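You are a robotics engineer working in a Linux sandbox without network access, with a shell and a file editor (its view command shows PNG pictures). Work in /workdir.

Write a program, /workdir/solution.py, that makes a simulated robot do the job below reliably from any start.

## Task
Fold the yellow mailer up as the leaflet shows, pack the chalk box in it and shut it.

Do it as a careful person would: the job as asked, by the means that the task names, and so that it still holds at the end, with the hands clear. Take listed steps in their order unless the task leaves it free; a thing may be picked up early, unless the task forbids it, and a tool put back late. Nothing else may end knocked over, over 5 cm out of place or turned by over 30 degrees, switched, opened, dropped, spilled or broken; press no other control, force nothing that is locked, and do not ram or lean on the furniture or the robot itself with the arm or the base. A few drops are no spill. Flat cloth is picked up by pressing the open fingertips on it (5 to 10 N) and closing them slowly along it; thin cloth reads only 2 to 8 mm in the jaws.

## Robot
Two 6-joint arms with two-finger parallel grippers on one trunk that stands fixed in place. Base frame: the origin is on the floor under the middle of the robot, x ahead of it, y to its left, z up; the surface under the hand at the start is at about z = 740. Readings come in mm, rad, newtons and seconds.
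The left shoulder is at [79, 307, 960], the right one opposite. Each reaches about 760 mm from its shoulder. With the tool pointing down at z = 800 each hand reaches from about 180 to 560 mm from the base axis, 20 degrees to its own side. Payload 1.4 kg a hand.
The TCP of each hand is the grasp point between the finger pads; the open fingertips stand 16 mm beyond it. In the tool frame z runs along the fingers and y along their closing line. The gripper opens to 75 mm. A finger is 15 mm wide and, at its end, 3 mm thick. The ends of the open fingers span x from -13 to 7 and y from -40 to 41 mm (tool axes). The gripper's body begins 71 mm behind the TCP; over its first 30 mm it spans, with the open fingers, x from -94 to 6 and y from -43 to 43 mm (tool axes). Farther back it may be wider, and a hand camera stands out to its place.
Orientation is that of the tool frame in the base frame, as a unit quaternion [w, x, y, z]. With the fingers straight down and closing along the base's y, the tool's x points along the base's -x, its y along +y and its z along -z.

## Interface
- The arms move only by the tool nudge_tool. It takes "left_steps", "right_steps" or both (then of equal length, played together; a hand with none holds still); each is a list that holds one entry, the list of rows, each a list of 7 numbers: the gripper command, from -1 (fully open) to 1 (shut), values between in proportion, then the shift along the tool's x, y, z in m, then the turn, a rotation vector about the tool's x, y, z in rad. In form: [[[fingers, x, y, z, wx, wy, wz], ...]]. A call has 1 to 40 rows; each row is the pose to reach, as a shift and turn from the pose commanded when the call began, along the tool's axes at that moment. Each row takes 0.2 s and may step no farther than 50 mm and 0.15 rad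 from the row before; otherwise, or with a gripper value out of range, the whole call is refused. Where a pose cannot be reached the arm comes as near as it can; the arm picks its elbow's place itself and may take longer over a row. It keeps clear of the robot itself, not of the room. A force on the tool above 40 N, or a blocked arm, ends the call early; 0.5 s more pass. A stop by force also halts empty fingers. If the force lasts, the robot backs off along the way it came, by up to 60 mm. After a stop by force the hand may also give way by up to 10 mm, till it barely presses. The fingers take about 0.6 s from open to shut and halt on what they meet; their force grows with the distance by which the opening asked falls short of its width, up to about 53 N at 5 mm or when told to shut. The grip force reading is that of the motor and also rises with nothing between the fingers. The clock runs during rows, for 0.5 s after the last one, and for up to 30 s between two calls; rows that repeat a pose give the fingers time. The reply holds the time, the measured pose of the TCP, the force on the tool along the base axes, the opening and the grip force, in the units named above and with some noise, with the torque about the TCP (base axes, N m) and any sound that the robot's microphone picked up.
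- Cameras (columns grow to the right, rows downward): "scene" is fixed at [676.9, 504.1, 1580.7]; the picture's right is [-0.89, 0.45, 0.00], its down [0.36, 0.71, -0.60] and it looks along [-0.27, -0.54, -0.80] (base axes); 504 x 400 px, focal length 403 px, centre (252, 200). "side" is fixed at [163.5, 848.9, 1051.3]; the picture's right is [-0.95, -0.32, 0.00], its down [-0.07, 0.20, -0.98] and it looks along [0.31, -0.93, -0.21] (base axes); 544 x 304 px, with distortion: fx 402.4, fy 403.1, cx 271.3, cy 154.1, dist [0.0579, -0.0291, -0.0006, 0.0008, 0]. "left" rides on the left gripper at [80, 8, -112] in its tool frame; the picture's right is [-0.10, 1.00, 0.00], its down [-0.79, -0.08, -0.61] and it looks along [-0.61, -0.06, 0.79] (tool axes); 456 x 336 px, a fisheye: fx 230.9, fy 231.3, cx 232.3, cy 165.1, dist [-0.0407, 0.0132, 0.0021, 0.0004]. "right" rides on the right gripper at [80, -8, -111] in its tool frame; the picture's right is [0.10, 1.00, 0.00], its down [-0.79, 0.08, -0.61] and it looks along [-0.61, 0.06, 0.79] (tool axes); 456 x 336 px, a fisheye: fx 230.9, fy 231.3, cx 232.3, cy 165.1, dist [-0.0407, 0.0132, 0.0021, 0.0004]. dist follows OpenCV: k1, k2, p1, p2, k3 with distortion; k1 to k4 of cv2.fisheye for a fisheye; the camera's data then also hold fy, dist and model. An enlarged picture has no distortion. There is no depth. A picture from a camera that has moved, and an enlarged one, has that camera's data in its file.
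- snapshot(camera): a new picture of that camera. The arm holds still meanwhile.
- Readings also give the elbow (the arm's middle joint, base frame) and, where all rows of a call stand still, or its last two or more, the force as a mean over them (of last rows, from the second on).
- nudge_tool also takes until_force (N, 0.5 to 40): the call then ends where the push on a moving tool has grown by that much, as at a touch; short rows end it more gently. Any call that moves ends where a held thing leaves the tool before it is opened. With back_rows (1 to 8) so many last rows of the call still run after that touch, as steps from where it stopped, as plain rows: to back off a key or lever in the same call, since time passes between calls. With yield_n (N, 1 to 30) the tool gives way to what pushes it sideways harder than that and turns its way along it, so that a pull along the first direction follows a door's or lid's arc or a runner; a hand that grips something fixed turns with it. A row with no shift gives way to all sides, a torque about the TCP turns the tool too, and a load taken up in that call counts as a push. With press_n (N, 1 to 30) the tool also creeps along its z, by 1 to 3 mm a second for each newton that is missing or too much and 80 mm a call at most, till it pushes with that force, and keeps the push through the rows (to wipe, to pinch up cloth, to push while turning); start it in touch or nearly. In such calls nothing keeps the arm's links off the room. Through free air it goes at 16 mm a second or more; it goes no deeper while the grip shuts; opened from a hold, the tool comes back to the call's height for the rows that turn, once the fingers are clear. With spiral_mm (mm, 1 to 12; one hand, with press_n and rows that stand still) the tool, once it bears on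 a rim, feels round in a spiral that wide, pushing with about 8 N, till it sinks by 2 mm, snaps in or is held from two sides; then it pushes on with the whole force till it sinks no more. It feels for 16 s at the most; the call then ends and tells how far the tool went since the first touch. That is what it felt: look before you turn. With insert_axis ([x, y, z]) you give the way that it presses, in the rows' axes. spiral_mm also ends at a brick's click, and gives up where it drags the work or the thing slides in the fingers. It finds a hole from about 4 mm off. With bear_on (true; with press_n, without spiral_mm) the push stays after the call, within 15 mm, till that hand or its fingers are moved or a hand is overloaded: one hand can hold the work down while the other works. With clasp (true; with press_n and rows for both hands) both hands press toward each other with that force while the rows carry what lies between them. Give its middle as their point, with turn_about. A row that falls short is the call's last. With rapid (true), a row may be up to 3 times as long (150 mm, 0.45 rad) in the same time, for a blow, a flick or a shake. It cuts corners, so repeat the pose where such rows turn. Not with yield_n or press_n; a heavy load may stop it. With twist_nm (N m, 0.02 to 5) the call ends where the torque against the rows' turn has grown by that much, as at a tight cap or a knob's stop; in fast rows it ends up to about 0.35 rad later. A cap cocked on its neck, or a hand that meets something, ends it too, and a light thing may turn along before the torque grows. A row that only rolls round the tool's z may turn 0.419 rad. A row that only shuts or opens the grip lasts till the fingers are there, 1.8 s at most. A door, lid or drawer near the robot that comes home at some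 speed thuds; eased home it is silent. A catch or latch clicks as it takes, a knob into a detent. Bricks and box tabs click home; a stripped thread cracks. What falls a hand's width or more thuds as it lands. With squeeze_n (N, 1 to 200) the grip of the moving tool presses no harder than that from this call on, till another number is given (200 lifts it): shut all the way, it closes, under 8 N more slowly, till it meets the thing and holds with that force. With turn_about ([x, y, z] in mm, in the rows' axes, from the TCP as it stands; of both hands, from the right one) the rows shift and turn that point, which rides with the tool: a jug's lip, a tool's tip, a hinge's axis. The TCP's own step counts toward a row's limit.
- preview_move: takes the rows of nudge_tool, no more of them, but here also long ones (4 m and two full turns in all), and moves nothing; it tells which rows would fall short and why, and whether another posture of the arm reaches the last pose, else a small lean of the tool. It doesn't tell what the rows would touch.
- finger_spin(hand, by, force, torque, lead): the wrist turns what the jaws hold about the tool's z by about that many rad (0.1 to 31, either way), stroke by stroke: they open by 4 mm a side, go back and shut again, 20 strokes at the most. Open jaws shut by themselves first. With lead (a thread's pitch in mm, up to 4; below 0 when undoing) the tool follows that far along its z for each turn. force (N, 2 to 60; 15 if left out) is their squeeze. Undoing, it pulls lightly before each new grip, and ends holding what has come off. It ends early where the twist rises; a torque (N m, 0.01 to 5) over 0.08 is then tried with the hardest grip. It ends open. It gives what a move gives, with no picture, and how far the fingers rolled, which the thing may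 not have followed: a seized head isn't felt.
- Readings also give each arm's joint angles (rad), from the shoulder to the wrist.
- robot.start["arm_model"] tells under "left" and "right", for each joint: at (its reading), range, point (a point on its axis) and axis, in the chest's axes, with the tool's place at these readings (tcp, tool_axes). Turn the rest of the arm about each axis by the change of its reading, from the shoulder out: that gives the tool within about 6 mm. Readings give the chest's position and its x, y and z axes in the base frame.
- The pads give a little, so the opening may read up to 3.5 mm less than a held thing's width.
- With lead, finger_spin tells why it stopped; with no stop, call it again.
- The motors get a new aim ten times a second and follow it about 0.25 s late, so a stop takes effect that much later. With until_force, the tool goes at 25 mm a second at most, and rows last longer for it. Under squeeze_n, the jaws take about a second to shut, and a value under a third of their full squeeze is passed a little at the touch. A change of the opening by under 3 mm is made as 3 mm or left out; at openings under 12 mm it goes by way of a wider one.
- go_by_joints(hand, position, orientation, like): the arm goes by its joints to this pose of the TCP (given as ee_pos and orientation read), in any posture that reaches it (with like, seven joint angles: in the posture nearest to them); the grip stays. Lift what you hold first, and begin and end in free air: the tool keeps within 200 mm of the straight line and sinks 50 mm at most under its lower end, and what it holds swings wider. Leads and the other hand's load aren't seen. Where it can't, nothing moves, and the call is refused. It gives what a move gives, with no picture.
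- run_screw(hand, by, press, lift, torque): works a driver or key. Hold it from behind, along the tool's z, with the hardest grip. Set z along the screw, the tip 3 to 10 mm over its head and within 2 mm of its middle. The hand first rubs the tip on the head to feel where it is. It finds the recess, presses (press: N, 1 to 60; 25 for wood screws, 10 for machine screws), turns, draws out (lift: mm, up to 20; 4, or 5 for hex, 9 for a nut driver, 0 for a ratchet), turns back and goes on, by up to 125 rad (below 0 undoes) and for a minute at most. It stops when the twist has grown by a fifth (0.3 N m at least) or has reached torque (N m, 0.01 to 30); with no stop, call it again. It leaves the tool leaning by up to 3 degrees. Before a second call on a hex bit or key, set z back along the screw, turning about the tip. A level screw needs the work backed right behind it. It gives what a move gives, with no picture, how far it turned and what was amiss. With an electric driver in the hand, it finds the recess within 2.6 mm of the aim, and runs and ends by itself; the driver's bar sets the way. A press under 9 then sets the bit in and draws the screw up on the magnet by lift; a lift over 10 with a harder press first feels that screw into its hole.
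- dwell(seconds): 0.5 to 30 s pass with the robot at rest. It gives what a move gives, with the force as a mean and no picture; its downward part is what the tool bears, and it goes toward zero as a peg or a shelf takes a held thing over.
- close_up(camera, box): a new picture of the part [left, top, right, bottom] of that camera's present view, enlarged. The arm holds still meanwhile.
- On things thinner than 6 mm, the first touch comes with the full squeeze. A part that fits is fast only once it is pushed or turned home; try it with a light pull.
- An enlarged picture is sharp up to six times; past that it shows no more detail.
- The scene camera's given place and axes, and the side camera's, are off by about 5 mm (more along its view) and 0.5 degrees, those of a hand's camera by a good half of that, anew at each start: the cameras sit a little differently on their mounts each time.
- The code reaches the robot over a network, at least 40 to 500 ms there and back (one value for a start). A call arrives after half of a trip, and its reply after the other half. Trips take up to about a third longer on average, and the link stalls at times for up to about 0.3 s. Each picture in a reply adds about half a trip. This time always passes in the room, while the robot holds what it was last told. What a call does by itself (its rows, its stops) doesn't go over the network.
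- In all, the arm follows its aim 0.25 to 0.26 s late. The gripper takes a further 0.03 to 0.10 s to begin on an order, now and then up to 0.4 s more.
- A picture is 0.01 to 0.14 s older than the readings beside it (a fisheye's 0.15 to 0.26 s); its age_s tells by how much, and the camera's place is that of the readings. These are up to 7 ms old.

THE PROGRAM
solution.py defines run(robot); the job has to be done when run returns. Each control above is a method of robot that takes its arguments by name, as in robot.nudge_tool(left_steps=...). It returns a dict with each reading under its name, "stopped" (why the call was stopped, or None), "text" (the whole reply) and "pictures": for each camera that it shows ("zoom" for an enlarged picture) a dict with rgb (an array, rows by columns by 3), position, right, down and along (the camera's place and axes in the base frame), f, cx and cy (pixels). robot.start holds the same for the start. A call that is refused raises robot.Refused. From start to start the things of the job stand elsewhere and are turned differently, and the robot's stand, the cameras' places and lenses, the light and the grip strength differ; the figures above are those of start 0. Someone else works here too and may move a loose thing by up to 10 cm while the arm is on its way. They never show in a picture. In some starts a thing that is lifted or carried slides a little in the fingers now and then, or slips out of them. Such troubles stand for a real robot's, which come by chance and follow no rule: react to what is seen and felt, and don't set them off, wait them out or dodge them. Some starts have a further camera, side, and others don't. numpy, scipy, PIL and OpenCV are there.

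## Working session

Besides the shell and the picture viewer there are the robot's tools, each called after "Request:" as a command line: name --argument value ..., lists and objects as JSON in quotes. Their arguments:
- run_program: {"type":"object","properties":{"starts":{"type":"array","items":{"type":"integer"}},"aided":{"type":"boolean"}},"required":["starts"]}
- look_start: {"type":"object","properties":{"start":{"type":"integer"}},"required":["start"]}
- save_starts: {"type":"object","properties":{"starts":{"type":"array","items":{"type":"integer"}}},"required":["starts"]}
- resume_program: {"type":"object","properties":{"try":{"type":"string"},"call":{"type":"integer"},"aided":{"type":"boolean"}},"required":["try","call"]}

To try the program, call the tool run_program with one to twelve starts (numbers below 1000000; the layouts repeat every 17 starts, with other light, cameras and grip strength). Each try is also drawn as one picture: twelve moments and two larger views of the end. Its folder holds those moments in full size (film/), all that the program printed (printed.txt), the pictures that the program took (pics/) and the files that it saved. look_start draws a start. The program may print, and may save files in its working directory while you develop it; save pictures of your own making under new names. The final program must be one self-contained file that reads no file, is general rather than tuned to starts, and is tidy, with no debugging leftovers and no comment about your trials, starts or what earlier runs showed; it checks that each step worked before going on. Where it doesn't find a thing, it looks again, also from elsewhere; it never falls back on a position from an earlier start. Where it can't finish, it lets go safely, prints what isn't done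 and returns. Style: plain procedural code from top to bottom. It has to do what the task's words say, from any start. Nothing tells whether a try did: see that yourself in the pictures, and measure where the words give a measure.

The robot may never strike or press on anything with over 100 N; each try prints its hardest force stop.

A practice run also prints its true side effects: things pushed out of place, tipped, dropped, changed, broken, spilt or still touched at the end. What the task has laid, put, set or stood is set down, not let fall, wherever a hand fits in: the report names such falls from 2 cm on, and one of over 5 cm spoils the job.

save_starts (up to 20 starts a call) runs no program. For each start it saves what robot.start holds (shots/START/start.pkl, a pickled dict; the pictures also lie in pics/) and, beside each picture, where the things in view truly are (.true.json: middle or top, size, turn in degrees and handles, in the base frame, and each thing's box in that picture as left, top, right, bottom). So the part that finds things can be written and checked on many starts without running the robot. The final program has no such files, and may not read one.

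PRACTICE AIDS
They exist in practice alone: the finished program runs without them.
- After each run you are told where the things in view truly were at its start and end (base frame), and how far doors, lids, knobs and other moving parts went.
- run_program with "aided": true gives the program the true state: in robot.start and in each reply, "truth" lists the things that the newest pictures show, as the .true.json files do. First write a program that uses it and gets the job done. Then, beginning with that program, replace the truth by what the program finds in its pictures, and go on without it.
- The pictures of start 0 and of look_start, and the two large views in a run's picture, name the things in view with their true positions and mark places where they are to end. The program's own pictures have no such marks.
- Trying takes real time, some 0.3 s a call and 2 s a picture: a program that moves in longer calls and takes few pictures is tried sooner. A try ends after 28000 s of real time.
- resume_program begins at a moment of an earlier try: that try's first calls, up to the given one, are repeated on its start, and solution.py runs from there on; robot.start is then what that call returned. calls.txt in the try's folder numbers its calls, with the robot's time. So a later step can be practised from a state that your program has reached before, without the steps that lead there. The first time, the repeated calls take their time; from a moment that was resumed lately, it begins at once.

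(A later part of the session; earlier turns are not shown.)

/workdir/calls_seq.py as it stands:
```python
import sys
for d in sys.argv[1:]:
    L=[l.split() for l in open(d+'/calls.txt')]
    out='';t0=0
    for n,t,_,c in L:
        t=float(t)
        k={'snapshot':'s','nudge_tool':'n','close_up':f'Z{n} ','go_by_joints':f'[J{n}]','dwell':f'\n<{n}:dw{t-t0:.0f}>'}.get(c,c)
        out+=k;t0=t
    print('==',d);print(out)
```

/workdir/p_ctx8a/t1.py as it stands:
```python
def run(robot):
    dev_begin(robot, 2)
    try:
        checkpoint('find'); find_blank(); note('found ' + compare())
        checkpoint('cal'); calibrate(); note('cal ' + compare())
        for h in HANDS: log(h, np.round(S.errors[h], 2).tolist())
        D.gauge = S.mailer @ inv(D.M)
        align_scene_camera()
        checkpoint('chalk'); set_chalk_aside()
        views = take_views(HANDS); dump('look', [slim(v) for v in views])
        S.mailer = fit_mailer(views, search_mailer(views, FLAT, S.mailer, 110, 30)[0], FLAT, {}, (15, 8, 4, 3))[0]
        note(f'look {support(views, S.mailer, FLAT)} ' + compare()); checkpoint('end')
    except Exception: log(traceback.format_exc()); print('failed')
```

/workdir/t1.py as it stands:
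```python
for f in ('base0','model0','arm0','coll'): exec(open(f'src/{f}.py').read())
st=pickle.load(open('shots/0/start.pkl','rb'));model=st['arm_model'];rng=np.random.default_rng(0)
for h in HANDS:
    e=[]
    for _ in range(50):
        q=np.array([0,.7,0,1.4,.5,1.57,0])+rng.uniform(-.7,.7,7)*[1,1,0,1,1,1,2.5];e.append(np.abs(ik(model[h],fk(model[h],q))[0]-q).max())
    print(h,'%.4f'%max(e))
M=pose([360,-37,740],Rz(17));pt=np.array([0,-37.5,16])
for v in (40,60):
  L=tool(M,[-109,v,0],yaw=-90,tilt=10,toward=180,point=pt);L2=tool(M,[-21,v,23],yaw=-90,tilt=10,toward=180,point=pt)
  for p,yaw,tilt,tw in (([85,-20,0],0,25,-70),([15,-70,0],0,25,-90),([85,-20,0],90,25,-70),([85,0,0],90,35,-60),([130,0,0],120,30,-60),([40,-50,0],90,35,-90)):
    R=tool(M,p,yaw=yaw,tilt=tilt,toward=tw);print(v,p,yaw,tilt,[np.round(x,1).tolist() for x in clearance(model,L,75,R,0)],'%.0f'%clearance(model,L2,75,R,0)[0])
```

Request:
run_program --starts '[409,411,414,416,420]' --aided false

```text
start 409: the program ran to its end; ended at 1615 s after 640 calls; force stops 2, the hardest at 40 N; side effects: none; picture: runs/076_start409/film.png
truly, at the start (base frame, mm): yellow mailer middle [265.0, 226.0, 741.0], turned -117.0 degrees; chalk box middle [259.0, -53.0, 752.0], turned 126.0 degrees; yellow mailer inside top [269.0, 224.0, 742.0], turned -117.0 degrees; yellow mailer right back ear middle [283.0, 84.0, 741.0], turned to 0.0 degrees (shut 90.0, open 0.0); yellow mailer right wall top middle [196.0, 92.0, 741.0], turned to 0.0 degrees (shut 90.0, open 0.0); yellow mailer right inner wall middle [184.0, 67.0, 741.0], turned to 0.0 degrees (shut 90.0, open 0.0); yellow mailer right outer wall middle [209.0, 117.0, 741.0], turned to 0.0 degrees (shut 90.0,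 open 0.0); yellow mailer right lid wing middle [363.0, 55.0, 741.0], turned to 0.0 degrees (shut 90.0, open 0.0); yellow mailer back wall middle [338.0, 188.0, 741.0], turned to -0.0 degrees (shut 90.0, open 0.0); yellow mailer right front ear middle [140.0, 158.0, 741.0], turned to -0.0 degrees (shut 90.0, open 0.0); yellow mailer left front ear middle [247.0, 367.0, 741.0], turned to -0.0 degrees (shut 90.0, open 0.0); yellow mailer lid middle [410.0, 151.0, 741.0], turned to -0.0 degrees (shut 90.0, open 0.0); yellow mailer left outer wall middle [321.0, 334.0, 741.0], turned to 0.0 degrees (shut 90.0, open 0.0); yellow mailer left wall top middle [334.0, 359.0, 741.0], turned to 0.0 degrees (shut 90.0, open 0.0); yellow mailer front wall middle [192.0, 263.0, 741.0], turned to 0.0 degrees (shut 90.0, open 0.0); yellow mailer left inner wall middle [347.0, 384.0, 741.0], turned to 0.0 degrees (shut 90.0, open 0.0)
truly, at the end (base frame, mm): yellow mailer middle [405.0, -4.0, 741.0], turned -90.0 degrees; chalk box middle [408.0, -20.0, 754.0], turned 90.0 degrees; yellow mailer inside top [409.0, -4.0, 742.0], turned -90.0 degrees; yellow mailer left wall top middle [404.0, 90.0, 793.0], turned to 88.8 degrees (shut 90.0, open 0.0); yellow mailer left front ear middle [372.0, 89.0, 766.0], turned to 89.5 degrees (shut 90.0, open 0.0); yellow mailer right wall top middle [405.0, -98.0, 793.0], turned to 89.7 degrees (shut 90.0, open 0.0); yellow mailer left outer wall middle [404.0, 92.0, 767.0], turned to 89.5 degrees (shut 90.0, open 0.0); yellow mailer left inner wall middle [404.0, 87.0, 768.0], turned to 90.4 degrees (shut 90.0, open 0.0); yellow mailer left lid wing middle [403.0, 80.0, 772.0], turned to 101.1 degrees (shut 90.0, open 0.0); yellow mailer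 right outer wall middle [405.0, -100.0, 767.0], turned to 89.5 degrees (shut 90.0, open 0.0); yellow mailer right inner wall middle [405.0, -95.0, 768.0], turned to 89.5 degrees (shut 90.0, open 0.0); yellow mailer right lid wing middle [404.0, -88.0, 772.0], turned to 101.0 degrees (shut 90.0, open 0.0); yellow mailer left back ear middle [435.0, 90.0, 765.0], turned to 89.5 degrees (shut 90.0, open 0.0); tennis ball middle [499.0, 516.0, 773.0], turned 91.0 degrees; yellow mailer right back ear middle [436.0, -97.0, 765.0], turned to 89.5 degrees (shut 90.0, open 0.0); yellow mailer lid middle [404.0, -4.0, 791.0], turned to 90.8 degrees (shut 90.0, open 0.0)
truly, parts that move: yellow mailer right back ear turns from 90 (shut) to 0 (open) degrees: 0 at the start, -18.2 to 149.4 on the way, 89.5 at the end; yellow mailer right wall top turns from 90 (shut) to 0 (open) degrees: 0 at the start, -1.2 to 100.5 on the way, 89.7 at the end; yellow mailer right inner wall turns from 90 (shut) to 0 (open) degrees: 0 at the start, -0.8 to 101.9 on the way, 89.5 at the end; yellow mailer right outer wall turns from 90 (shut) to 0 (open) degrees: 0 at the start, -0.2 to 90.5 on the way, 89.5 at the end; yellow mailer right lid wing turns from 90 (shut) to 0 (open) degrees: 0 at the start, 0 to 172.1 on the way, 101 at the end; yellow mailer back wall turns from 90 (shut) to 0 (open) degrees: -0 at the start, -0.1 to 148.2 on the way, 91.4 at the end; yellow mailer right front ear turns from 90 (shut) to 0 (open) degrees: -0 at the start, -72.8 to 151.3 on the way, 89.5 at the end; yellow mailer left front ear turns from 90 (shut) to 0 (open) degrees: -0 at the start, -72.8 to 155.8 on the way, 89.5 at the end
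Trying again: the arm was stopped: stopped in row 2 (left hand): the force on the tool passed its limit 
Trying again: the arm was stopped: stopped in row 3 (left hand): the force on the tool passed its limit 
The chalk box is packed and the mailer is shut.

start 411: the program ran to its end; ended at 1530 s after 624 calls; force stops 0; side effects: none; picture: runs/076_start411/film.png
truly, at the start (base frame, mm): yellow mailer middle [247.0, 77.0, 741.0], turned -91.0 degrees; chalk box middle [404.0, -200.0, 752.0], turned 35.0 degrees; yellow mailer inside top [251.0, 76.0, 742.0], turned -91.0 degrees; yellow mailer right inner wall middle [243.0, -102.0, 741.0], turned to 0.0 degrees (shut 90.0, open 0.0); yellow mailer right back ear middle [325.0, -43.0, 741.0], turned to 0.0 degrees (shut 90.0, open 0.0); yellow mailer right wall top middle [244.0, -74.0, 741.0], turned to 0.0 degrees (shut 90.0, open 0.0); yellow mailer right outer wall middle [244.0, -45.0, 741.0], turned to 0.0 degrees (shut 90.0, open 0.0); yellow mailer right lid wing middle [410.0, -34.0, 741.0], turned to 0.0 degrees (shut 90.0, open 0.0); yellow mailer left back ear middle [331.0, 192.0, 741.0], turned to 0.0 degrees (shut 90.0, open 0.0); yellow mailer left outer wall middle [251.0, 199.0, 741.0], turned to 0.0 degrees (shut 90.0, open 0.0); yellow mailer left wall top middle [251.0, 227.0, 741.0], turned to 0.0 degrees (shut 90.0, open 0.0); yellow mailer right front ear middle [164.0, -39.0, 741.0], turned to -0.0 degrees (shut 90.0, open 0.0); yellow mailer left inner wall middle [252.0, 255.0, 741.0], turned to 0.0 degrees (shut 90.0, open 0.0); yellow mailer back wall middle [330.0, 74.0, 741.0], turned to -0.0 degrees (shut 90.0, open 0.0); yellow mailer left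 lid wing middle [415.0, 179.0, 741.0], turned to 0.0 degrees (shut 90.0, open 0.0); yellow mailer left front ear middle [170.0, 196.0, 741.0], turned to -0.0 degrees (shut 90.0, open 0.0)
truly, at the end (base frame, mm): yellow mailer middle [415.0, 3.0, 741.0], turned -91.0 degrees; chalk box middle [418.0, -9.0, 754.0], turned 88.0 degrees; yellow mailer inside top [419.0, 3.0, 742.0], turned -91.0 degrees; tennis ball middle [486.0, 395.0, 773.0], turned 95.0 degrees; yellow mailer left wall top middle [418.0, 97.0, 793.0], turned to 94.7 degrees (shut 90.0, open 0.0); yellow mailer right wall top middle [413.0, -91.0, 793.0], turned to 92.6 degrees (shut 90.0, open 0.0); yellow mailer left front ear middle [386.0, 97.0, 766.0], turned to 89.5 degrees (shut 90.0, open 0.0); yellow mailer right front ear middle [381.0, -90.0, 766.0], turned to 89.5 degrees (shut 90.0, open 0.0); yellow mailer left outer wall middle [418.0, 99.0, 767.0], turned to 89.5 degrees (shut 90.0, open 0.0); yellow mailer left lid wing middle [416.0, 89.0, 772.0], turned to 94.3 degrees (shut 90.0, open 0.0); yellow mailer left inner wall middle [418.0, 94.0, 767.0], turned to 84.5 degrees (shut 90.0, open 0.0); yellow mailer right outer wall middle [413.0, -93.0, 767.0], turned to 89.5 degrees (shut 90.0, open 0.0); yellow mailer right inner wall middle [413.0, -88.0, 767.0], turned to 86.6 degrees (shut 90.0, open 0.0); yellow mailer right lid wing middle [412.0, -83.0, 772.0], turned to 93.8 degrees (shut 90.0, open 0.0); yellow mailer left back ear middle [449.0, 96.0, 765.0], turned to 89.5 degrees (shut 90.0, open 0.0); yellow mailer right back ear middle [444.0, -91.0, 765.0], turned to 89.5 degrees (shut 90.0, open 0.0)
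truly, parts that move: yellow mailer right inner wall turns from 90 (shut) to 0 (open) degrees: 0 at the start, -0.1 to 107.7 on the way, 86.6 at the end; yellow mailer right back ear turns from 90 (shut) to 0 (open) degrees: 0 at the start, -13 to 148.1 on the way, 89.5 at the end; yellow mailer right wall top turns from 90 (shut) to 0 (open) degrees: 0 at the start, -2.4 to 100.9 on the way, 92.6 at the end; yellow mailer right outer wall turns from 90 (shut) to 0 (open) degrees: 0 at the start, -0.6 to 90.5 on the way, 89.5 at the end; yellow mailer right lid wing turns from 90 (shut) to 0 (open) degrees: 0 at the start, 0 to 172 on the way, 93.8 at the end; yellow mailer left back ear turns from 90 (shut) to 0 (open) degrees: 0 at the start, -13 to 152.1 on the way, 89.5 at the end; yellow mailer left outer wall turns from 90 (shut) to 0 (open) degrees: 0 at the start, -0.2 to 90.5 on the way, 89.5 at the end; yellow mailer left wall top turns from 90 (shut) to 0 (open) degrees: 0 at the start, 0 to 102.8 on the way, 94.7 at the end
Trying again: the edge of the left inner panel has not come up
Trying again: the edge of the flap panel has not come up
The chalk box is packed and the mailer is shut.

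start 414: the program ran to its end; ended at 1544 s after 686 calls; force stops 0; side effects: none; picture: runs/076_start414/film.png
truly, at the start (base frame, mm): yellow mailer middle [389.0, 146.0, 741.0], turned -66.0 degrees; chalk box middle [444.0, -188.0, 752.0], turned 1.0 degrees; yellow mailer inside top [393.0, 148.0, 742.0], turned -66.0 degrees; yellow mailer front wall middle [315.0, 113.0, 741.0], turned to 0.0 degrees (shut 90.0, open 0.0); yellow mailer left front ear middle [268.0, 221.0, 741.0], turned to -0.0 degrees (shut 90.0, open 0.0); yellow mailer right front ear middle [364.0, 6.0, 741.0], turned to -0.0 degrees (shut 90.0, open 0.0); yellow mailer left outer wall middle [340.0, 257.0, 741.0], turned to 0.0 degrees (shut 90.0, open 0.0); yellow mailer left wall top middle [328.0, 283.0, 741.0], turned to 0.0 degrees (shut 90.0, open 0.0); yellow mailer left inner wall middle [317.0, 309.0, 741.0], turned to 0.0 degrees (shut 90.0, open 0.0); yellow mailer left back ear middle [415.0, 286.0, 741.0], turned to 0.0 degrees (shut 90.0, open 0.0); yellow mailer back wall middle [464.0, 179.0, 741.0], turned to -0.0 degrees (shut 90.0, open 0.0); yellow mailer right outer wall middle [439.0, 34.0, 741.0], turned to 0.0 degrees (shut 90.0, open 0.0); yellow mailer right wall top middle [451.0, 9.0, 741.0], turned to 0.0 degrees (shut 90.0, open 0.0); yellow mailer right inner wall middle [462.0, -17.0, 741.0], turned to 0.0 degrees (shut 90.0, open 0.0); yellow mailer right back ear middle [511.0, 71.0, 741.0], turned to 0.0 degrees (shut 90.0, open 0.0); yellow mailer lid middle [538.0, 212.0, 741.0], turned to -0.0 degrees (shut 90.0, open 0.0)
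truly, at the end (base frame, mm): yellow mailer middle [415.0, 11.0, 741.0], turned -88.0 degrees; chalk box middle [419.0, -4.0, 754.0], turned 92.0 degrees; yellow mailer inside top [419.0, 11.0, 742.0], turned -88.0 degrees; yellow mailer left wall top middle [411.0, 105.0, 793.0], turned to 91.8 degrees (shut 90.0, open 0.0); yellow mailer left front ear middle [379.0, 103.0, 766.0], turned to 89.5 degrees (shut 90.0, open 0.0); yellow mailer left outer wall middle [411.0, 107.0, 767.0], turned to 89.5 degrees (shut 90.0, open 0.0); yellow mailer right wall top middle [418.0, -83.0, 793.0], turned to 91.7 degrees (shut 90.0, open 0.0); yellow mailer left inner wall middle [411.0, 102.0, 767.0], turned to 87.4 degrees (shut 90.0, open 0.0); yellow mailer left lid wing middle [410.0, 97.0, 772.0], turned to 94.4 degrees (shut 90.0, open 0.0); yellow mailer right front ear middle [386.0, -84.0, 766.0], turned to 89.5 degrees (shut 90.0, open 0.0); yellow mailer left back ear middle [442.0, 106.0, 765.0], turned to 89.5 degrees (shut 90.0, open 0.0); tennis ball middle [559.0, 420.0, 773.0], turned 122.0 degrees; yellow mailer right outer wall middle [418.0, -85.0, 767.0], turned to 89.5 degrees (shut 90.0, open 0.0); yellow mailer right lid wing middle [416.0, -75.0, 772.0], turned to 93.3 degrees (shut 90.0, open 0.0); yellow mailer right inner wall middle [418.0, -80.0, 767.0], turned to 87.6 degrees (shut 90.0, open 0.0); yellow mailer right back ear middle [449.0, -81.0, 765.0], turned to 89.5 degrees (shut 90.0, open 0.0)
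truly, parts that move: yellow mailer front wall turns from 90 (shut) to 0 (open) degrees: 0 at the start, 0 to 153.7 on the way, 89 at the end; yellow mailer left front ear turns from 90 (shut) to 0 (open) degrees: -0 at the start, -46.7 to 149.1 on the way, 89.5 at the end; yellow mailer right front ear turns from 90 (shut) to 0 (open) degrees: -0 at the start, -46.7 to 150.6 on the way, 89.5 at the end; yellow mailer left outer wall turns from 90 (shut) to 0 (open) degrees: 0 at the start, -0.2 to 90.5 on the way, 89.5 at the end; yellow mailer left wall top turns from 90 (shut) to 0 (open) degrees: 0 at the start, -0.5 to 100.2 on the way, 91.8 at the end; yellow mailer left inner wall turns from 90 (shut) to 0 (open) degrees: 0 at the start, -0.5 to 110.6 on the way, 87.4 at the end; yellow mailer left back ear turns from 90 (shut) to 0 (open) degrees: 0 at the start, -27.4 to 148.8 on the way, 89.5 at the end; yellow mailer back wall turns from 90 (shut) to 0 (open) degrees: -0 at the start, -0.2 to 151.4 on the way, 91.4 at the end
Trying again: the edge of the front panel has not come up
Trying again: the edge of the front panel has not come up
Trying again: the edge of the front panel has not come up
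Trying again: the edge of the front panel has not come up
The chalk box is packed and the mailer is shut.

start 416: the program ran to its end; ended at 1468 s after 566 calls; force stops 1, the hardest at 40 N; side effects: none; picture: runs/076_start416/film.png
truly, at the start (base frame, mm): yellow mailer middle [304.0, 116.0, 741.0], turned -84.0 degrees; chalk box middle [415.0, -145.0, 752.0], turned -44.0 degrees; yellow mailer inside top [308.0, 117.0, 742.0], turned -84.0 degrees; yellow mailer right inner wall middle [322.0, -61.0, 741.0], turned to 0.0 degrees (shut 90.0, open 0.0); yellow mailer right wall top middle [319.0, -33.0, 741.0], turned to 0.0 degrees (shut 90.0, open 0.0); yellow mailer left back ear middle [371.0, 242.0, 741.0], turned to 0.0 degrees (shut 90.0, open 0.0); yellow mailer left outer wall middle [291.0, 238.0, 741.0], turned to 0.0 degrees (shut 90.0, open 0.0); yellow mailer back wall middle [385.0, 125.0, 741.0], turned to -0.0 degrees (shut 90.0, open 0.0); yellow mailer right outer wall middle [316.0, -5.0, 741.0], turned to 0.0 degrees (shut 90.0, open 0.0); yellow mailer left wall top middle [288.0, 266.0, 741.0], turned to 0.0 degrees (shut 90.0, open 0.0); yellow mailer left inner wall middle [285.0, 293.0, 741.0], turned to 0.0 degrees (shut 90.0, open 0.0); yellow mailer right front ear middle [236.0, -9.0, 741.0], turned to -0.0 degrees (shut 90.0, open 0.0); yellow mailer right back ear middle [396.0, 8.0, 741.0], turned to 0.0 degrees (shut 90.0, open 0.0); yellow mailer left lid wing middle [456.0, 240.0, 741.0], turned to 0.0 degrees (shut 90.0, open 0.0); yellow mailer left front ear middle [211.0, 225.0, 741.0], turned to -0.0 degrees (shut 90.0, open 0.0); yellow mailer lid middle [466.0, 133.0, 741.0],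 turned to -0.0 degrees (shut 90.0, open 0.0)
truly, at the end (base frame, mm): yellow mailer middle [408.0, 10.0, 741.0], turned -88.0 degrees; chalk box middle [412.0, -8.0, 754.0], turned 92.0 degrees; yellow mailer inside top [412.0, 10.0, 742.0], turned -88.0 degrees; tennis ball middle [485.0, 461.0, 773.0], turned 86.0 degrees; yellow mailer left wall top middle [405.0, 104.0, 793.0], turned to 87.9 degrees (shut 90.0, open 0.0); yellow mailer left front ear middle [373.0, 103.0, 766.0], turned to 89.5 degrees (shut 90.0, open 0.0); yellow mailer left outer wall middle [405.0, 106.0, 767.0], turned to 89.5 degrees (shut 90.0, open 0.0); yellow mailer right wall top middle [412.0, -83.0, 793.0], turned to 91.8 degrees (shut 90.0, open 0.0); yellow mailer left inner wall middle [405.0, 101.0, 768.0], turned to 91.3 degrees (shut 90.0, open 0.0); yellow mailer left lid wing middle [404.0, 94.0, 772.0], turned to 100.9 degrees (shut 90.0, open 0.0); yellow mailer right front ear middle [380.0, -85.0, 766.0], turned to 89.5 degrees (shut 90.0, open 0.0); yellow mailer left back ear middle [436.0, 105.0, 765.0], turned to 89.5 degrees (shut 90.0, open 0.0); yellow mailer right outer wall middle [412.0, -86.0, 767.0], turned to 89.5 degrees (shut 90.0, open 0.0); yellow mailer right inner wall middle [412.0, -81.0, 767.0], turned to 87.4 degrees (shut 90.0, open 0.0); yellow mailer right lid wing middle [410.0, -74.0, 772.0], turned to 100.7 degrees (shut 90.0, open 0.0); yellow mailer right back ear middle [443.0, -82.0, 765.0], turned to 89.5 degrees (shut 90.0, open 0.0)
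truly, parts that move: yellow mailer right inner wall turns from 90 (shut) to 0 (open) degrees: 0 at the start, -0.7 to 108.9 on the way, 87.4 at the end; yellow mailer right wall top turns from 90 (shut) to 0 (open) degrees: 0 at the start, -0.3 to 102.1 on the way, 91.8 at the end; yellow mailer left back ear turns from 90 (shut) to 0 (open) degrees: 0 at the start, -25.2 to 145 on the way, 89.5 at the end; yellow mailer left outer wall turns from 90 (shut) to 0 (open) degrees: 0 at the start, -0.2 to 90.5 on the way, 89.5 at the end; yellow mailer back wall turns from 90 (shut) to 0 (open) degrees: -0 at the start, -0.1 to 150.6 on the way, 91.4 at the end; yellow mailer right outer wall turns from 90 (shut) to 0 (open) degrees: 0 at the start, -0.2 to 90.5 on the way, 89.5 at the end; yellow mailer left wall top turns from 90 (shut) to 0 (open) degrees: 0 at the start, -1.1 to 100.4 on the way, 87.9 at the end; yellow mailer left inner wall turns from 90 (shut) to 0 (open) degrees: 0 at the start, 0 to 107.9 on the way, 91.3 at the end
Trying again: the arm was stopped: stopped in row 5 (right hand): the force on the tool passed its limit
The chalk box is packed and the mailer is shut.

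start 420: the program ran to its end; ended at 764 s after 302 calls; force stops 0; side effects: none; picture: runs/076_start420/film.png
truly, at the start (base frame, mm): yellow mailer middle [325.0, 185.0, 741.0], turned -55.0 degrees; chalk box middle [387.0, -152.0, 752.0], turned 139.0 degrees; yellow mailer inside top [328.0, 187.0, 742.0], turned -55.0 degrees; yellow mailer back wall middle [392.0, 232.0, 741.0], turned to -0.0 degrees (shut 90.0, open 0.0); yellow mailer left back ear middle [323.0, 327.0, 741.0], turned to 0.0 degrees (shut 90.0, open 0.0); yellow mailer left outer wall middle [255.0, 284.0, 741.0], turned to 0.0 degrees (shut 90.0, open 0.0); yellow mailer lid middle [458.0, 278.0, 741.0], turned to -0.0 degrees (shut 90.0, open 0.0); yellow mailer left lid wing middle [399.0, 367.0, 741.0], turned to 0.0 degrees (shut 90.0, open 0.0); yellow mailer left wall top middle [239.0, 308.0, 741.0], turned to 0.0 degrees (shut 90.0, open 0.0); yellow mailer right front ear middle [327.0, 42.0, 741.0], turned to -0.0 degrees (shut 90.0, open 0.0); yellow mailer front wall middle [258.0, 138.0, 741.0], turned to 0.0 degrees (shut 90.0, open 0.0); yellow mailer right back ear middle [458.0, 134.0, 741.0], turned to 0.0 degrees (shut 90.0, open 0.0); yellow mailer left inner wall middle [223.0, 330.0, 741.0], turned to 0.0 degrees (shut 90.0, open 0.0); yellow mailer left front ear middle [191.0, 235.0, 741.0], turned to -0.0 degrees (shut 90.0, open 0.0); yellow mailer right outer wall middle [395.0, 85.0, 741.0], turned to 0.0 degrees (shut 90.0, open 0.0); yellow mailer right lid wing middle [521.0, 192.0, 741.0], turned to 0.0 degrees (shut 90.0, open 0.0)
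truly, at the end (base frame, mm): yellow mailer middle [355.0, 39.0, 741.0], turned -5.0 degrees; chalk box middle [551.0, -184.0, 752.0], turned -90.0 degrees; yellow mailer inside top [355.0, 43.0, 742.0], turned -5.0 degrees; yellow mailer tuck flap middle [375.0, 279.0, 741.0], turned to 0.3 degrees (shut 90.0, open 0.0); yellow mailer left lid wing middle [262.0, 213.0, 741.0], turned to 0.3 degrees (shut 90.0, open 0.0); yellow mailer lid middle [368.0, 202.0, 741.0], turned to -0.0 degrees (shut 90.0, open 0.0); tennis ball middle [462.0, 499.0, 773.0], turned 105.0 degrees; yellow mailer left back ear middle [244.0, 129.0, 741.0], turned to 0.3 degrees (shut 90.0, open 0.0); yellow mailer right lid wing middle [475.0, 195.0, 741.0], turned to 0.2 degrees (shut 90.0, open 0.0); yellow mailer back wall middle [362.0, 121.0, 741.0], turned to -0.0 degrees (shut 90.0, open 0.0); yellow mailer right back ear middle [479.0, 110.0, 741.0], turned to 0.2 degrees (shut 90.0, open 0.0); yellow mailer left outer wall middle [233.0, 50.0, 741.0], turned to 0.2 degrees (shut 90.0, open 0.0); yellow mailer left wall top middle [205.0, 52.0, 741.0], turned to -0.7 degrees (shut 90.0, open 0.0); yellow mailer left inner wall middle [179.0, 54.0, 750.0], turned to 22.1 degrees (shut 90.0, open 0.0); yellow mailer front wall middle [348.0, -42.0, 745.0], turned to 9.5 degrees (shut 90.0, open 0.0); yellow mailer left front ear middle [231.0, -31.0, 745.0], turned to 0.4 degrees (shut 90.0, open 0.0)
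truly, parts that move: yellow mailer back wall turns from 90 (shut) to 0 (open) degrees: -0 at the start, -0.1 to -0 on the way, -0 at the end; yellow mailer left back ear turns from 90 (shut) to 0 (open) degrees: 0 at the start, -0.1 to 0.3 on the way, 0.3 at the end; yellow mailer left outer wall turns from 90 (shut) to 0 (open) degrees: 0 at the start, -0.2 to 0.2 on the way, 0.2 at the end; yellow mailer lid turns from 90 (shut) to 0 (open) degrees: -0 at the start, -0 to 0.1 on the way, -0 at the end; yellow mailer left lid wing turns from 90 (shut) to 0 (open) degrees: 0 at the start, 0 to 0.3 on the way, 0.3 at the end; yellow mailer left wall top turns from 90 (shut) to 0 (open) degrees: 0 at the start, -0.8 to 10.8 on the way, -0.7 at the end; yellow mailer right front ear turns from 90 (shut) to 0 (open) degrees: -0 at the start, -0 to 0.2 on the way, 0.2 at the end; yellow mailer front wall turns from 90 (shut) to 0 (open) degrees: 0 at the start, 0 to 26.4 on the way, 9.5 at the end
Trying again: the edge of the front panel has not come up
Trying again: the edge of the front panel has not come up
Trying again: the edge of the front panel has not come up
Trying again: the edge of the front panel has not come up
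Trying again: the edge of the front panel has not come up
Trying again: the edge of the front panel has not come up
The job is not done: the edge of the front panel has not come up
```

```bash
cd /workdir; sed -n 1228,1298p solution.py; ls runs/076_start420/pics/*.png | xargs -n1 basename | tr '\n' ' '; echo; python calls_seq.py runs/076_start420 | tail -30 | cut -c1-600
```

```text
# ---------------------------------------------------------------- raising an edge off the table

def nip(h, hinge, reach, angle, yaw, roll, down, squeeze, stiffness):
    """Raise a panel that lies flat: one finger pins the card inside the crease, the other squeezes the free
    edge, and the hand rolls about the first. The frame hinge sits on the crease, with x pointing inward."""
    pinning = -np.sign(yaw)

    def hand_at(z, lean):
        return leaning(hinge, [inside, 0, z], yaw, lean, 0, fingertip(pinning * half))

    def pressing(lean, force, share):
        T, turned = hand_at(CARD, lean), max(lean, 0)
        return loaded(h, shift @ T, hinge[:3, :3] @ [force * turned / 130, 0, -force],
                      place(T, fingertip(pinning * half * share)), hinge[:3, 1] * stiffness * turned)

    half, inside = 37, 68.5 - reach * cosd(angle)
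    over = hand_at(10 + 52 * sind(angle), 0)
    travel({h: hand_at(80, 0)}, {h: 74})
    move({h: over})
    shift = settle(h, over, fingertip(pinning * half), (1, 1, 0))
    move({h: pressing(-1.2, 0, 0)}, step=5)
    move({h: pressing(-1.2, 8, 0)}, step=5)
    move(grips={h: 68}, hold=2)
    half, inside = half - 3, inside - 3
    move({h: pressing(-1.2, down, 0.1)}, step=10)
    move(grips={h: 0}, squeeze_n=squeeze)
    half, inside = opening(h) / 2, inside - half + opening(h) / 2
    holds = half > 24
    for start, end in ((-1.2, 0.6 * roll), (0.6 * roll, roll)):
        if holds:
            move({h: [pressing(lean, down, 1) for lean in steps(start, end, 4)]}, turn=0.149, hold=0)
            holds = opening(h) > 2 * half - 15
    if holds:
        wait(3)
    if opening(h) > max(40, 2 * half - 15):
        move({h: [pressing(roll / 2, down, 1), pressing(roll / 2, 0, 1)]}, hold=0)
    else:
        move({h: shifted(hand(h), z=3)}, hold=0)
    move({h: shifted(hand(h), z=8)}, {h: 74}, hold=2, squeeze_n=200)
    move({h: shifted(hand(h), z=70)}, hold=0)


def raise_edge(h, name, spot, hinge, reach, yaw, roll=33, down=26, squeeze=9.3, stiffness=0.006):
    """Bend a panel up just so far that a finger gets under it; after a slip, with another squeeze."""
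    if rise_of(name) < 12:
        bring_blank(spot)
        park(OTHER[h])
        S.bending = [name]
        squeeze *= (1, 0.87, 1.1)[S.setbacks % 3]
        nip(h, S.mailer @ hinge, reach, rise_of(name), yaw, roll, down, squeeze, stiffness)
        S.angles[name] = 18
        look()
    need(rise_of(name) >= 12, f'the edge of the {name} panel has not come up')


def raise_side_edge(h):
    hinge = pose([15, 152.6 * SIDE[h], 0], rz(-90 * SIDE[h]))
    raise_edge(h, h + ' inner', S.first_spot, hinge, 48.6, 90 * SIDE[h], roll=42, down=23, squeeze=10, stiffness=0.0018)


def raise_front_edge():
    raise_edge('left', 'front', WALLS_SPOT, pose([-56, 40, 0]), 51.2, -90)


def raise_flap_edge():
    raise_edge('left', 'flap', WALLS_SPOT, pose([217.6, 0, 0], rz(180)), 45.9, 90, roll=30)


# ---------------------------------------------------------------- the front and back walls
000_left.png 000_right.png 000_scene.png 000_side.png 001_left.png 002_right.png 005_left.png 006_right.png 009_left.png 010_right.png 013_left.png 014_right.png 017_left.png 020_right.png 023_left.png 024_right.png 027_left.png 028_right.png 031_left.png 032_right.png 035_zoom.png 037_zoom.png 041_right.png 044_right.png 063_left.png 064_right.png 065_zoom.png 068_left.png 069_right.png 071_left.png 072_right.png 075_left.png 076_right.png 079_left.png 080_right.png 082_left.png 083_right.png 086_left.png 087_right.png 089_left.png 090_right.png 093_zoom.png 095_zoom.png 118_left.png 119_right.png 120_zoom.png 142_left.png 143_right.png 144_zoom.png 152_left.png 153_right.png 154_zoom.png 162_left.png 163_right.png 164_zoom.png 172_left.png 173_right.png 174_zoom.png 193_left.png 194_right.png 195_zoom.png 198_left.png 199_right.png 200_zoom.png 217_left.png 218_right.png 219_zoom.png 222_left.png 223_right.png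 224_zoom.png 240_left.png 241_right.png 242_zoom.png 246_left.png 247_right.png 248_zoom.png 264_left.png 265_right.png 266_zoom.png 269_left.png 270_right.png 271_zoom.png 287_left.png 288_right.png 289_zoom.png 293_left.png 294_right.png 295_zoom.png 311_left.png 312_right.png 313_zoom.png 316_left.png 317_right.png 318_zoom.png 334_left.png 335_right.png 336_zoom.png 339_left.png 340_right.png 341_zoom.png 
== runs/076_start420
ssnssnssnssnsnsnssnssnssnZ26 nZ28 nnsnsnnnnnnnnnnnnnnssZ50 nssnssnssnssnssnssnssnZ73 nZ75 nnnnnnnnnnn
<87:dw4>nnnnn[J93][J94]ssZ97 nnnnnnnnnn
<108:dw4>nnnnn[J114][J115]ssZ118 nnnnnnssZ127 nnnnnnssZ136 nnnnnnssZ145 nnnnnnnnnnnnnnnnssZ164 nnssZ169 nnnnnnnnnnnnnnssZ186 nnssZ191 nnnnnnnnnnnnnnssZ208 nnssZ213 nnnnnnnnnnnnnnssZ230 nnssZ235 nnnnnnnnnnnnnnssZ252 nnssZ257 nnnnnnnnnnnnnnssZ274 nnssZ279 nnnnnnnnnnnnnnssZ296 nnssZ301 n
```

View /workdir/runs/076_start420/film.png

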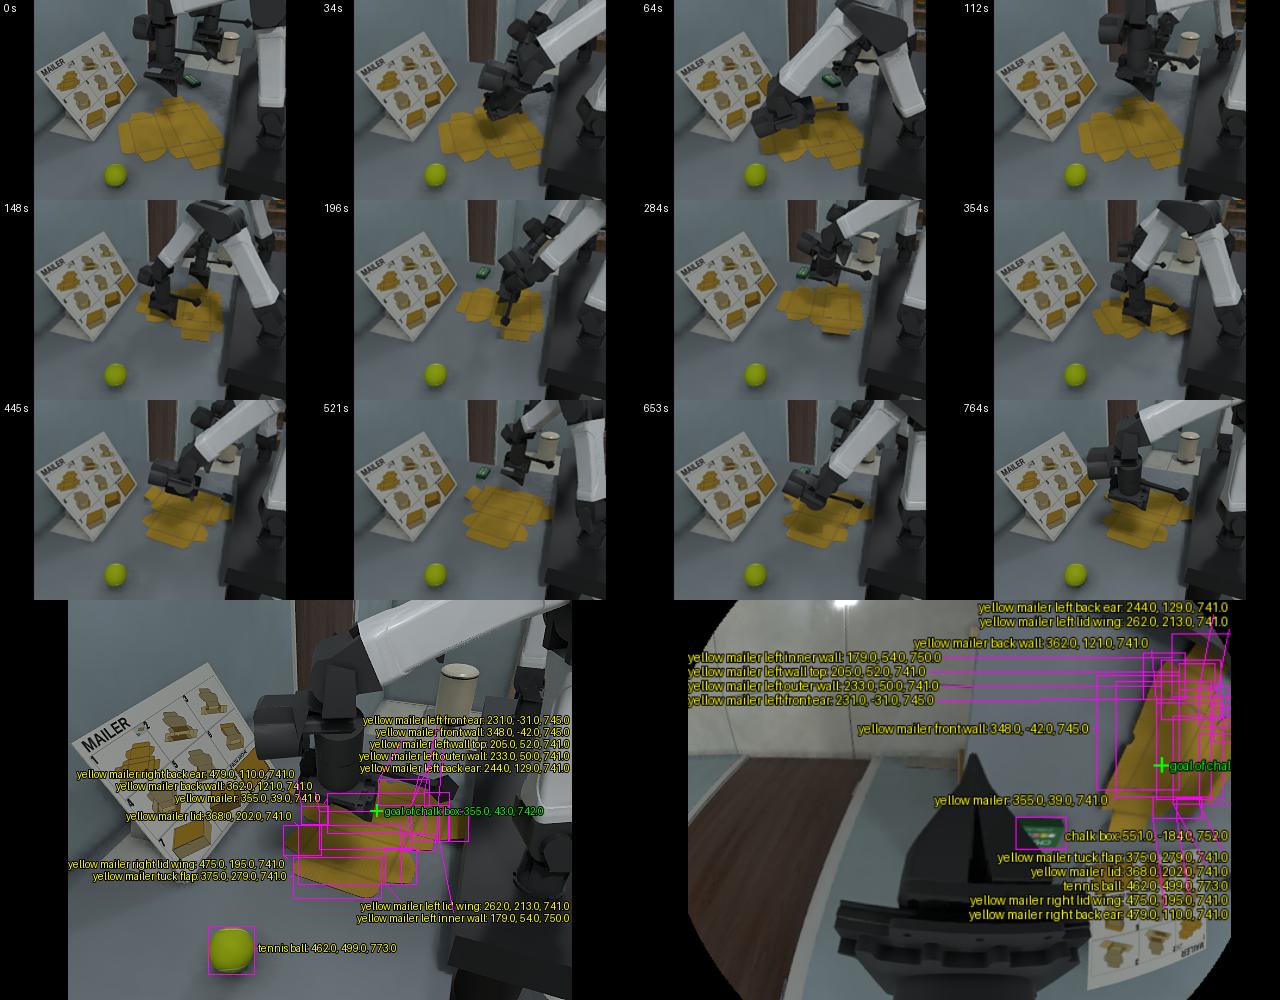

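```bash
cd /workdir; sed -n 146,190p runs/076_start420/calls.txt | cut -c1-260; ls runs/076_start420; cat mk.sh mkfinal.sh; cat p/t1.py | head -60; ls p; sed -n 1298,1400p solution.py
```

```text
146 408.7 s nudge_tool
147 411.5 s nudge_tool
148 413.2 s nudge_tool
149 414.4 s nudge_tool
150 415.6 s nudge_tool
151 417.1 s nudge_tool
152 419.2 s nudge_tool
153 420.8 s nudge_tool
154 423.1 s nudge_tool
155 429.1 s nudge_tool
156 431.9 s nudge_tool
157 433.6 s nudge_tool
158 436.0 s nudge_tool
159 438.3 s nudge_tool
160 440.6 s nudge_tool
161 445.0 s nudge_tool
162 445.4 s snapshot
163 445.9 s snapshot
164 446.5 s close_up
165 453.1 s nudge_tool
166 455.7 s nudge_tool
167 456.0 s snapshot
168 456.5 s snapshot
169 457.0 s close_up
170 463.6 s nudge_tool
171 466.5 s nudge_tool
172 468.2 s nudge_tool
173 469.8 s nudge_tool
174 471.1 s nudge_tool
175 473.0 s nudge_tool
176 475.4 s nudge_tool
177 476.9 s nudge_tool
178 479.6 s nudge_tool
179 484.9 s nudge_tool
180 486.6 s nudge_tool
181 488.6 s nudge_tool
182 490.6 s nudge_tool
183 495.0 s nudge_tool
184 495.3 s snapshot
185 495.9 s snapshot
186 496.4 s close_up
187 503.0 s nudge_tool
188 505.7 s nudge_tool
189 506.0 s snapshot
190 506.6 s snapshot
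calls.txt
film
film.png
pics
printed.txt
solution.py
cd /workdir; cat p/[0-9]*.py p/dev.py > lib2.py; cat lib2.py p/${1:-t1}.py > solution.py; python3 -c "import ast;ast.parse(open('solution.py').read())"; date
cd /workdir; cat p/[0-9]*.py | grep -v '#dev$' | cat -s > /tmp/f.py
python3 - <<'PY'
import re,ast
s=open('/workdir/p/01_geom.py').read()
import glob
parts=[''.join(l for l in open(f) if not l.rstrip().endswith('#dev')).strip('\n') for f in sorted(glob.glob('/workdir/p/[0-9]*.py'))]
s='\n\n\n'.join(parts)+'\n'
open('/workdir/solution.py','w').write(s)
t=ast.parse(s)
names=[n.id for n in ast.walk(t) if isinstance(n,ast.Name)]
loads={n.id for n in ast.walk(t) if isinstance(n,ast.Name) and isinstance(n.ctx,ast.Load)}
import builtins
defs={n.name for n in ast.walk(t) if isinstance(n,(ast.FunctionDef,ast.ClassDef))}|{n.id for n in ast.walk(t) if isinstance(n,ast.Name) and isinstance(n.ctx,ast.Store)}|{a.arg for n in ast.walk(t) if isinstance(n,ast.arguments) for a in n.args+n.kwonlyargs+[x for x in(n.vararg,n.kwarg) if x]}|{(a.asname or a.name) for n in ast.walk(t) if isinstance(n,(ast.Import,ast.ImportFrom)) for a in n.names}|{n.name for n in ast.walk(t) if isinstance(n,ast.ExceptHandler)}
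print('undefined',loads-defs-set(dir(builtins)));print('unused',defs-loads-{'run','_',None})
for f in ast.walk(t):
    if isinstance(f,ast.FunctionDef):
        L={n.id for n in ast.walk(f) if isinstance(n,ast.Name) and isinstance(n.ctx,ast.Load)}
        U=({n.id for n in ast.walk(f) if isinstance(n,ast.Name) and isinstance(n.ctx,ast.Store)}|{a.arg for a in f.args.args})-L-{'_'}
        if U: print('unused in',f.name,U)
print(len(s.splitlines()),'lines; long:',[(i+1,len(l)) for i,l in enumerate(s.splitlines()) if len(l)>120])
print(re.findall(r'.*(?:dev|peek|note\(|open\(|pickle|truth).*',s))
PY
date
_grip=chalk_grip;FIRST=[1]
def chalk_grip(*a):
    if FIRST: FIRST.pop();return None
    return _grip(*a)
def run(robot): dev_run(robot, 1, 'prepare_blank', False, '073_start313/cp0029')
01_geom.py
02_arm.py
03_model.py
04_vision.py
05_calib.py
06_look.py
07_chalk.py
08_blank.py
09_walls.py
10_lid.py
99_run.py
crease_flap.txt
dev.py
t1.py
# ---------------------------------------------------------------- the front and back walls

OVERFOLD = 157  # from here a long wall springs back to upright
UPRIGHT = 87.5


def wall_frame(h, y):
    """A frame on the crease of the long wall on this hand's side, with x pointing away from the floor."""
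    return S.mailer @ pose([56 * SIDE[h], y, 0], rz(90 - 90 * SIDE[h]))


def outside(h, frame, p, lean, swivel=0):
    """The shut fingertips at p, with the hand leaning away from the floor."""
    return leaning(frame, p, swivel - 90 * SIDE[h], lean, swivel)


def hold_mailer(h, T, force):
    """Hold the mailer down, and see with the other hand's camera whether it still stands where it stood."""
    before = S.mailer
    park(OTHER[h])
    hold_down(h, T, force)
    look([OTHER[h]])
    need(stands_at(before, 15, 8), 'the mailer has moved')


def swing_wall(h, frame, start, end, rest, fixes=None):
    """Push a long wall round its crease, against its spring, or ease it back."""
    stages = []
    for angle in steps(start, end, 13):
        normal = polar(1, angle + 90)
        T = outside(h, frame, polar(41, angle) - 3 * normal, np.interp(angle, [25, 45, 120, 150], [57, 62, 38, 22]))
        spring = 0.155 * max(0, angle - max(rest, 0.55 * (angle - 11)))
        stages.append({h: (T, frame[:3, :3] @ normal * spring)})
    return trace(stages, fixes)


def overfold_wall(h, name, frame, start, rest, fixes=None):
    """Hold a wall folded right over, a little farther if it has just fallen short, and let it spring back."""
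    end = OVERFOLD + (3 * min(S.setbacks, 2) if rest > 78 else 0)
    S.bending = [*S.bending, name, f'left {name} ear', f'right {name} ear']
    swing_wall(h, frame, end - 1, end, rest, swing_wall(h, frame, start, end, rest, fixes))
    wait(16)
    swing_wall(h, frame, end, 70, 88)
    S.angles.update({name: 88, f'left {name} ear': -10, f'right {name} ear': -10})
    withdraw(h)
    withdraw(OTHER[h])
    look()


def get_behind(h, frame, angle):
    """Slide the fingertips in under a wall that stands at this angle; gives the angle at which they arrive."""
    angle = min(angle, 80) - 14
    if angle < 25:
        path = [outside(h, frame, [x, 0, z], 55) for x, z in ((75, 55), (62, 6), (50, 6), (39, 7))]
    else:
        path = [outside(h, frame, polar(41, angle) + [x, 0, z], 58) for x, z in ((40, 45), (25, 0), (4, -2))]
    travel({h: path[0]}, {h: 0})
    move({h: path[1]})
    return max(angle, 15), trace([{h: (T, 0 * UP)} for T in path[1:]])


def fold_front_wall():
    if S.angles['front'] < UPRIGHT:
        if S.angles['front'] < 60:
            bring_blank(WALLS_SPOT)
        else:
            bring_box(WALLS_SPOT, 26, 9)
        hold_mailer('left', outside('left', wall_frame('left', 40), [-48, 0, CARD + 0.7], 30), 23)
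        frame = wall_frame('right', -35)
        start, fixes = get_behind('right', frame, S.angles['front'])
        overfold_wall('right', 'front', frame, start, S.angles['front'], fixes)
    need(S.angles['front'] >= UPRIGHT, 'the front wall is not upright')


def get_under(h, T, outward):
    """Slide the shut fingertips in under a raised edge; T is their pose right below it."""
    travel({h: pose(20 * outward + 50 * UP) @ T}, {h: 0})
    move({h: pose(12 * outward) @ T})
    shift = settle(h, pose(12 * outward) @ T, tolerance=1.5, tries=1)
    move({h: shift @ pose(-10 * outward) @ T}, step=10, hold=0)


def lift_lid(h, frame, swivel):
    """Lift the flap high, which bends the back wall up far enough for the fingertips to get under it."""
    flap = S.angles['flap']

    def under_flap(back):
        rise = 1.75 * back + flap
        p = polar(52, back) + polar(109.7, 1.6 * back) + polar(30, rise) - polar(3, rise + 90)
        return outside(h, frame, p, np.interp(back, [0, 20], [56, 62]), np.interp(back, [22, 50], [swivel, 0]))

    get_under(h, outside(h, frame, [161.6 + 45.9 * cosd(flap), 0, 4.5], 55, swivel), frame[:3, 0])
    move({h: [under_flap(back) for back in steps(0, 64, 5)]}, step=25)
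    wait(3)
    move({h: [under_flap(back) for back in steps(64, 22, 7)]}, hold=0)


def raise_back_wall():
    """Bend the back wall as far as the hand on the floor leaves room for; the other hand stays behind it."""
    hold_mailer('right', outside('right', wall_frame('right', -19), [-53, 0, CARD + 0.7], 26), 23)
    frame = wall_frame('left', 26)
    # Far out the low hand keeps close to the robot's body, and so off the things at the side of the table.
    lane = wall_frame('left', np.clip(place(S.mailer, [261, 0, 0])[0] - 336, 0, 54))
```

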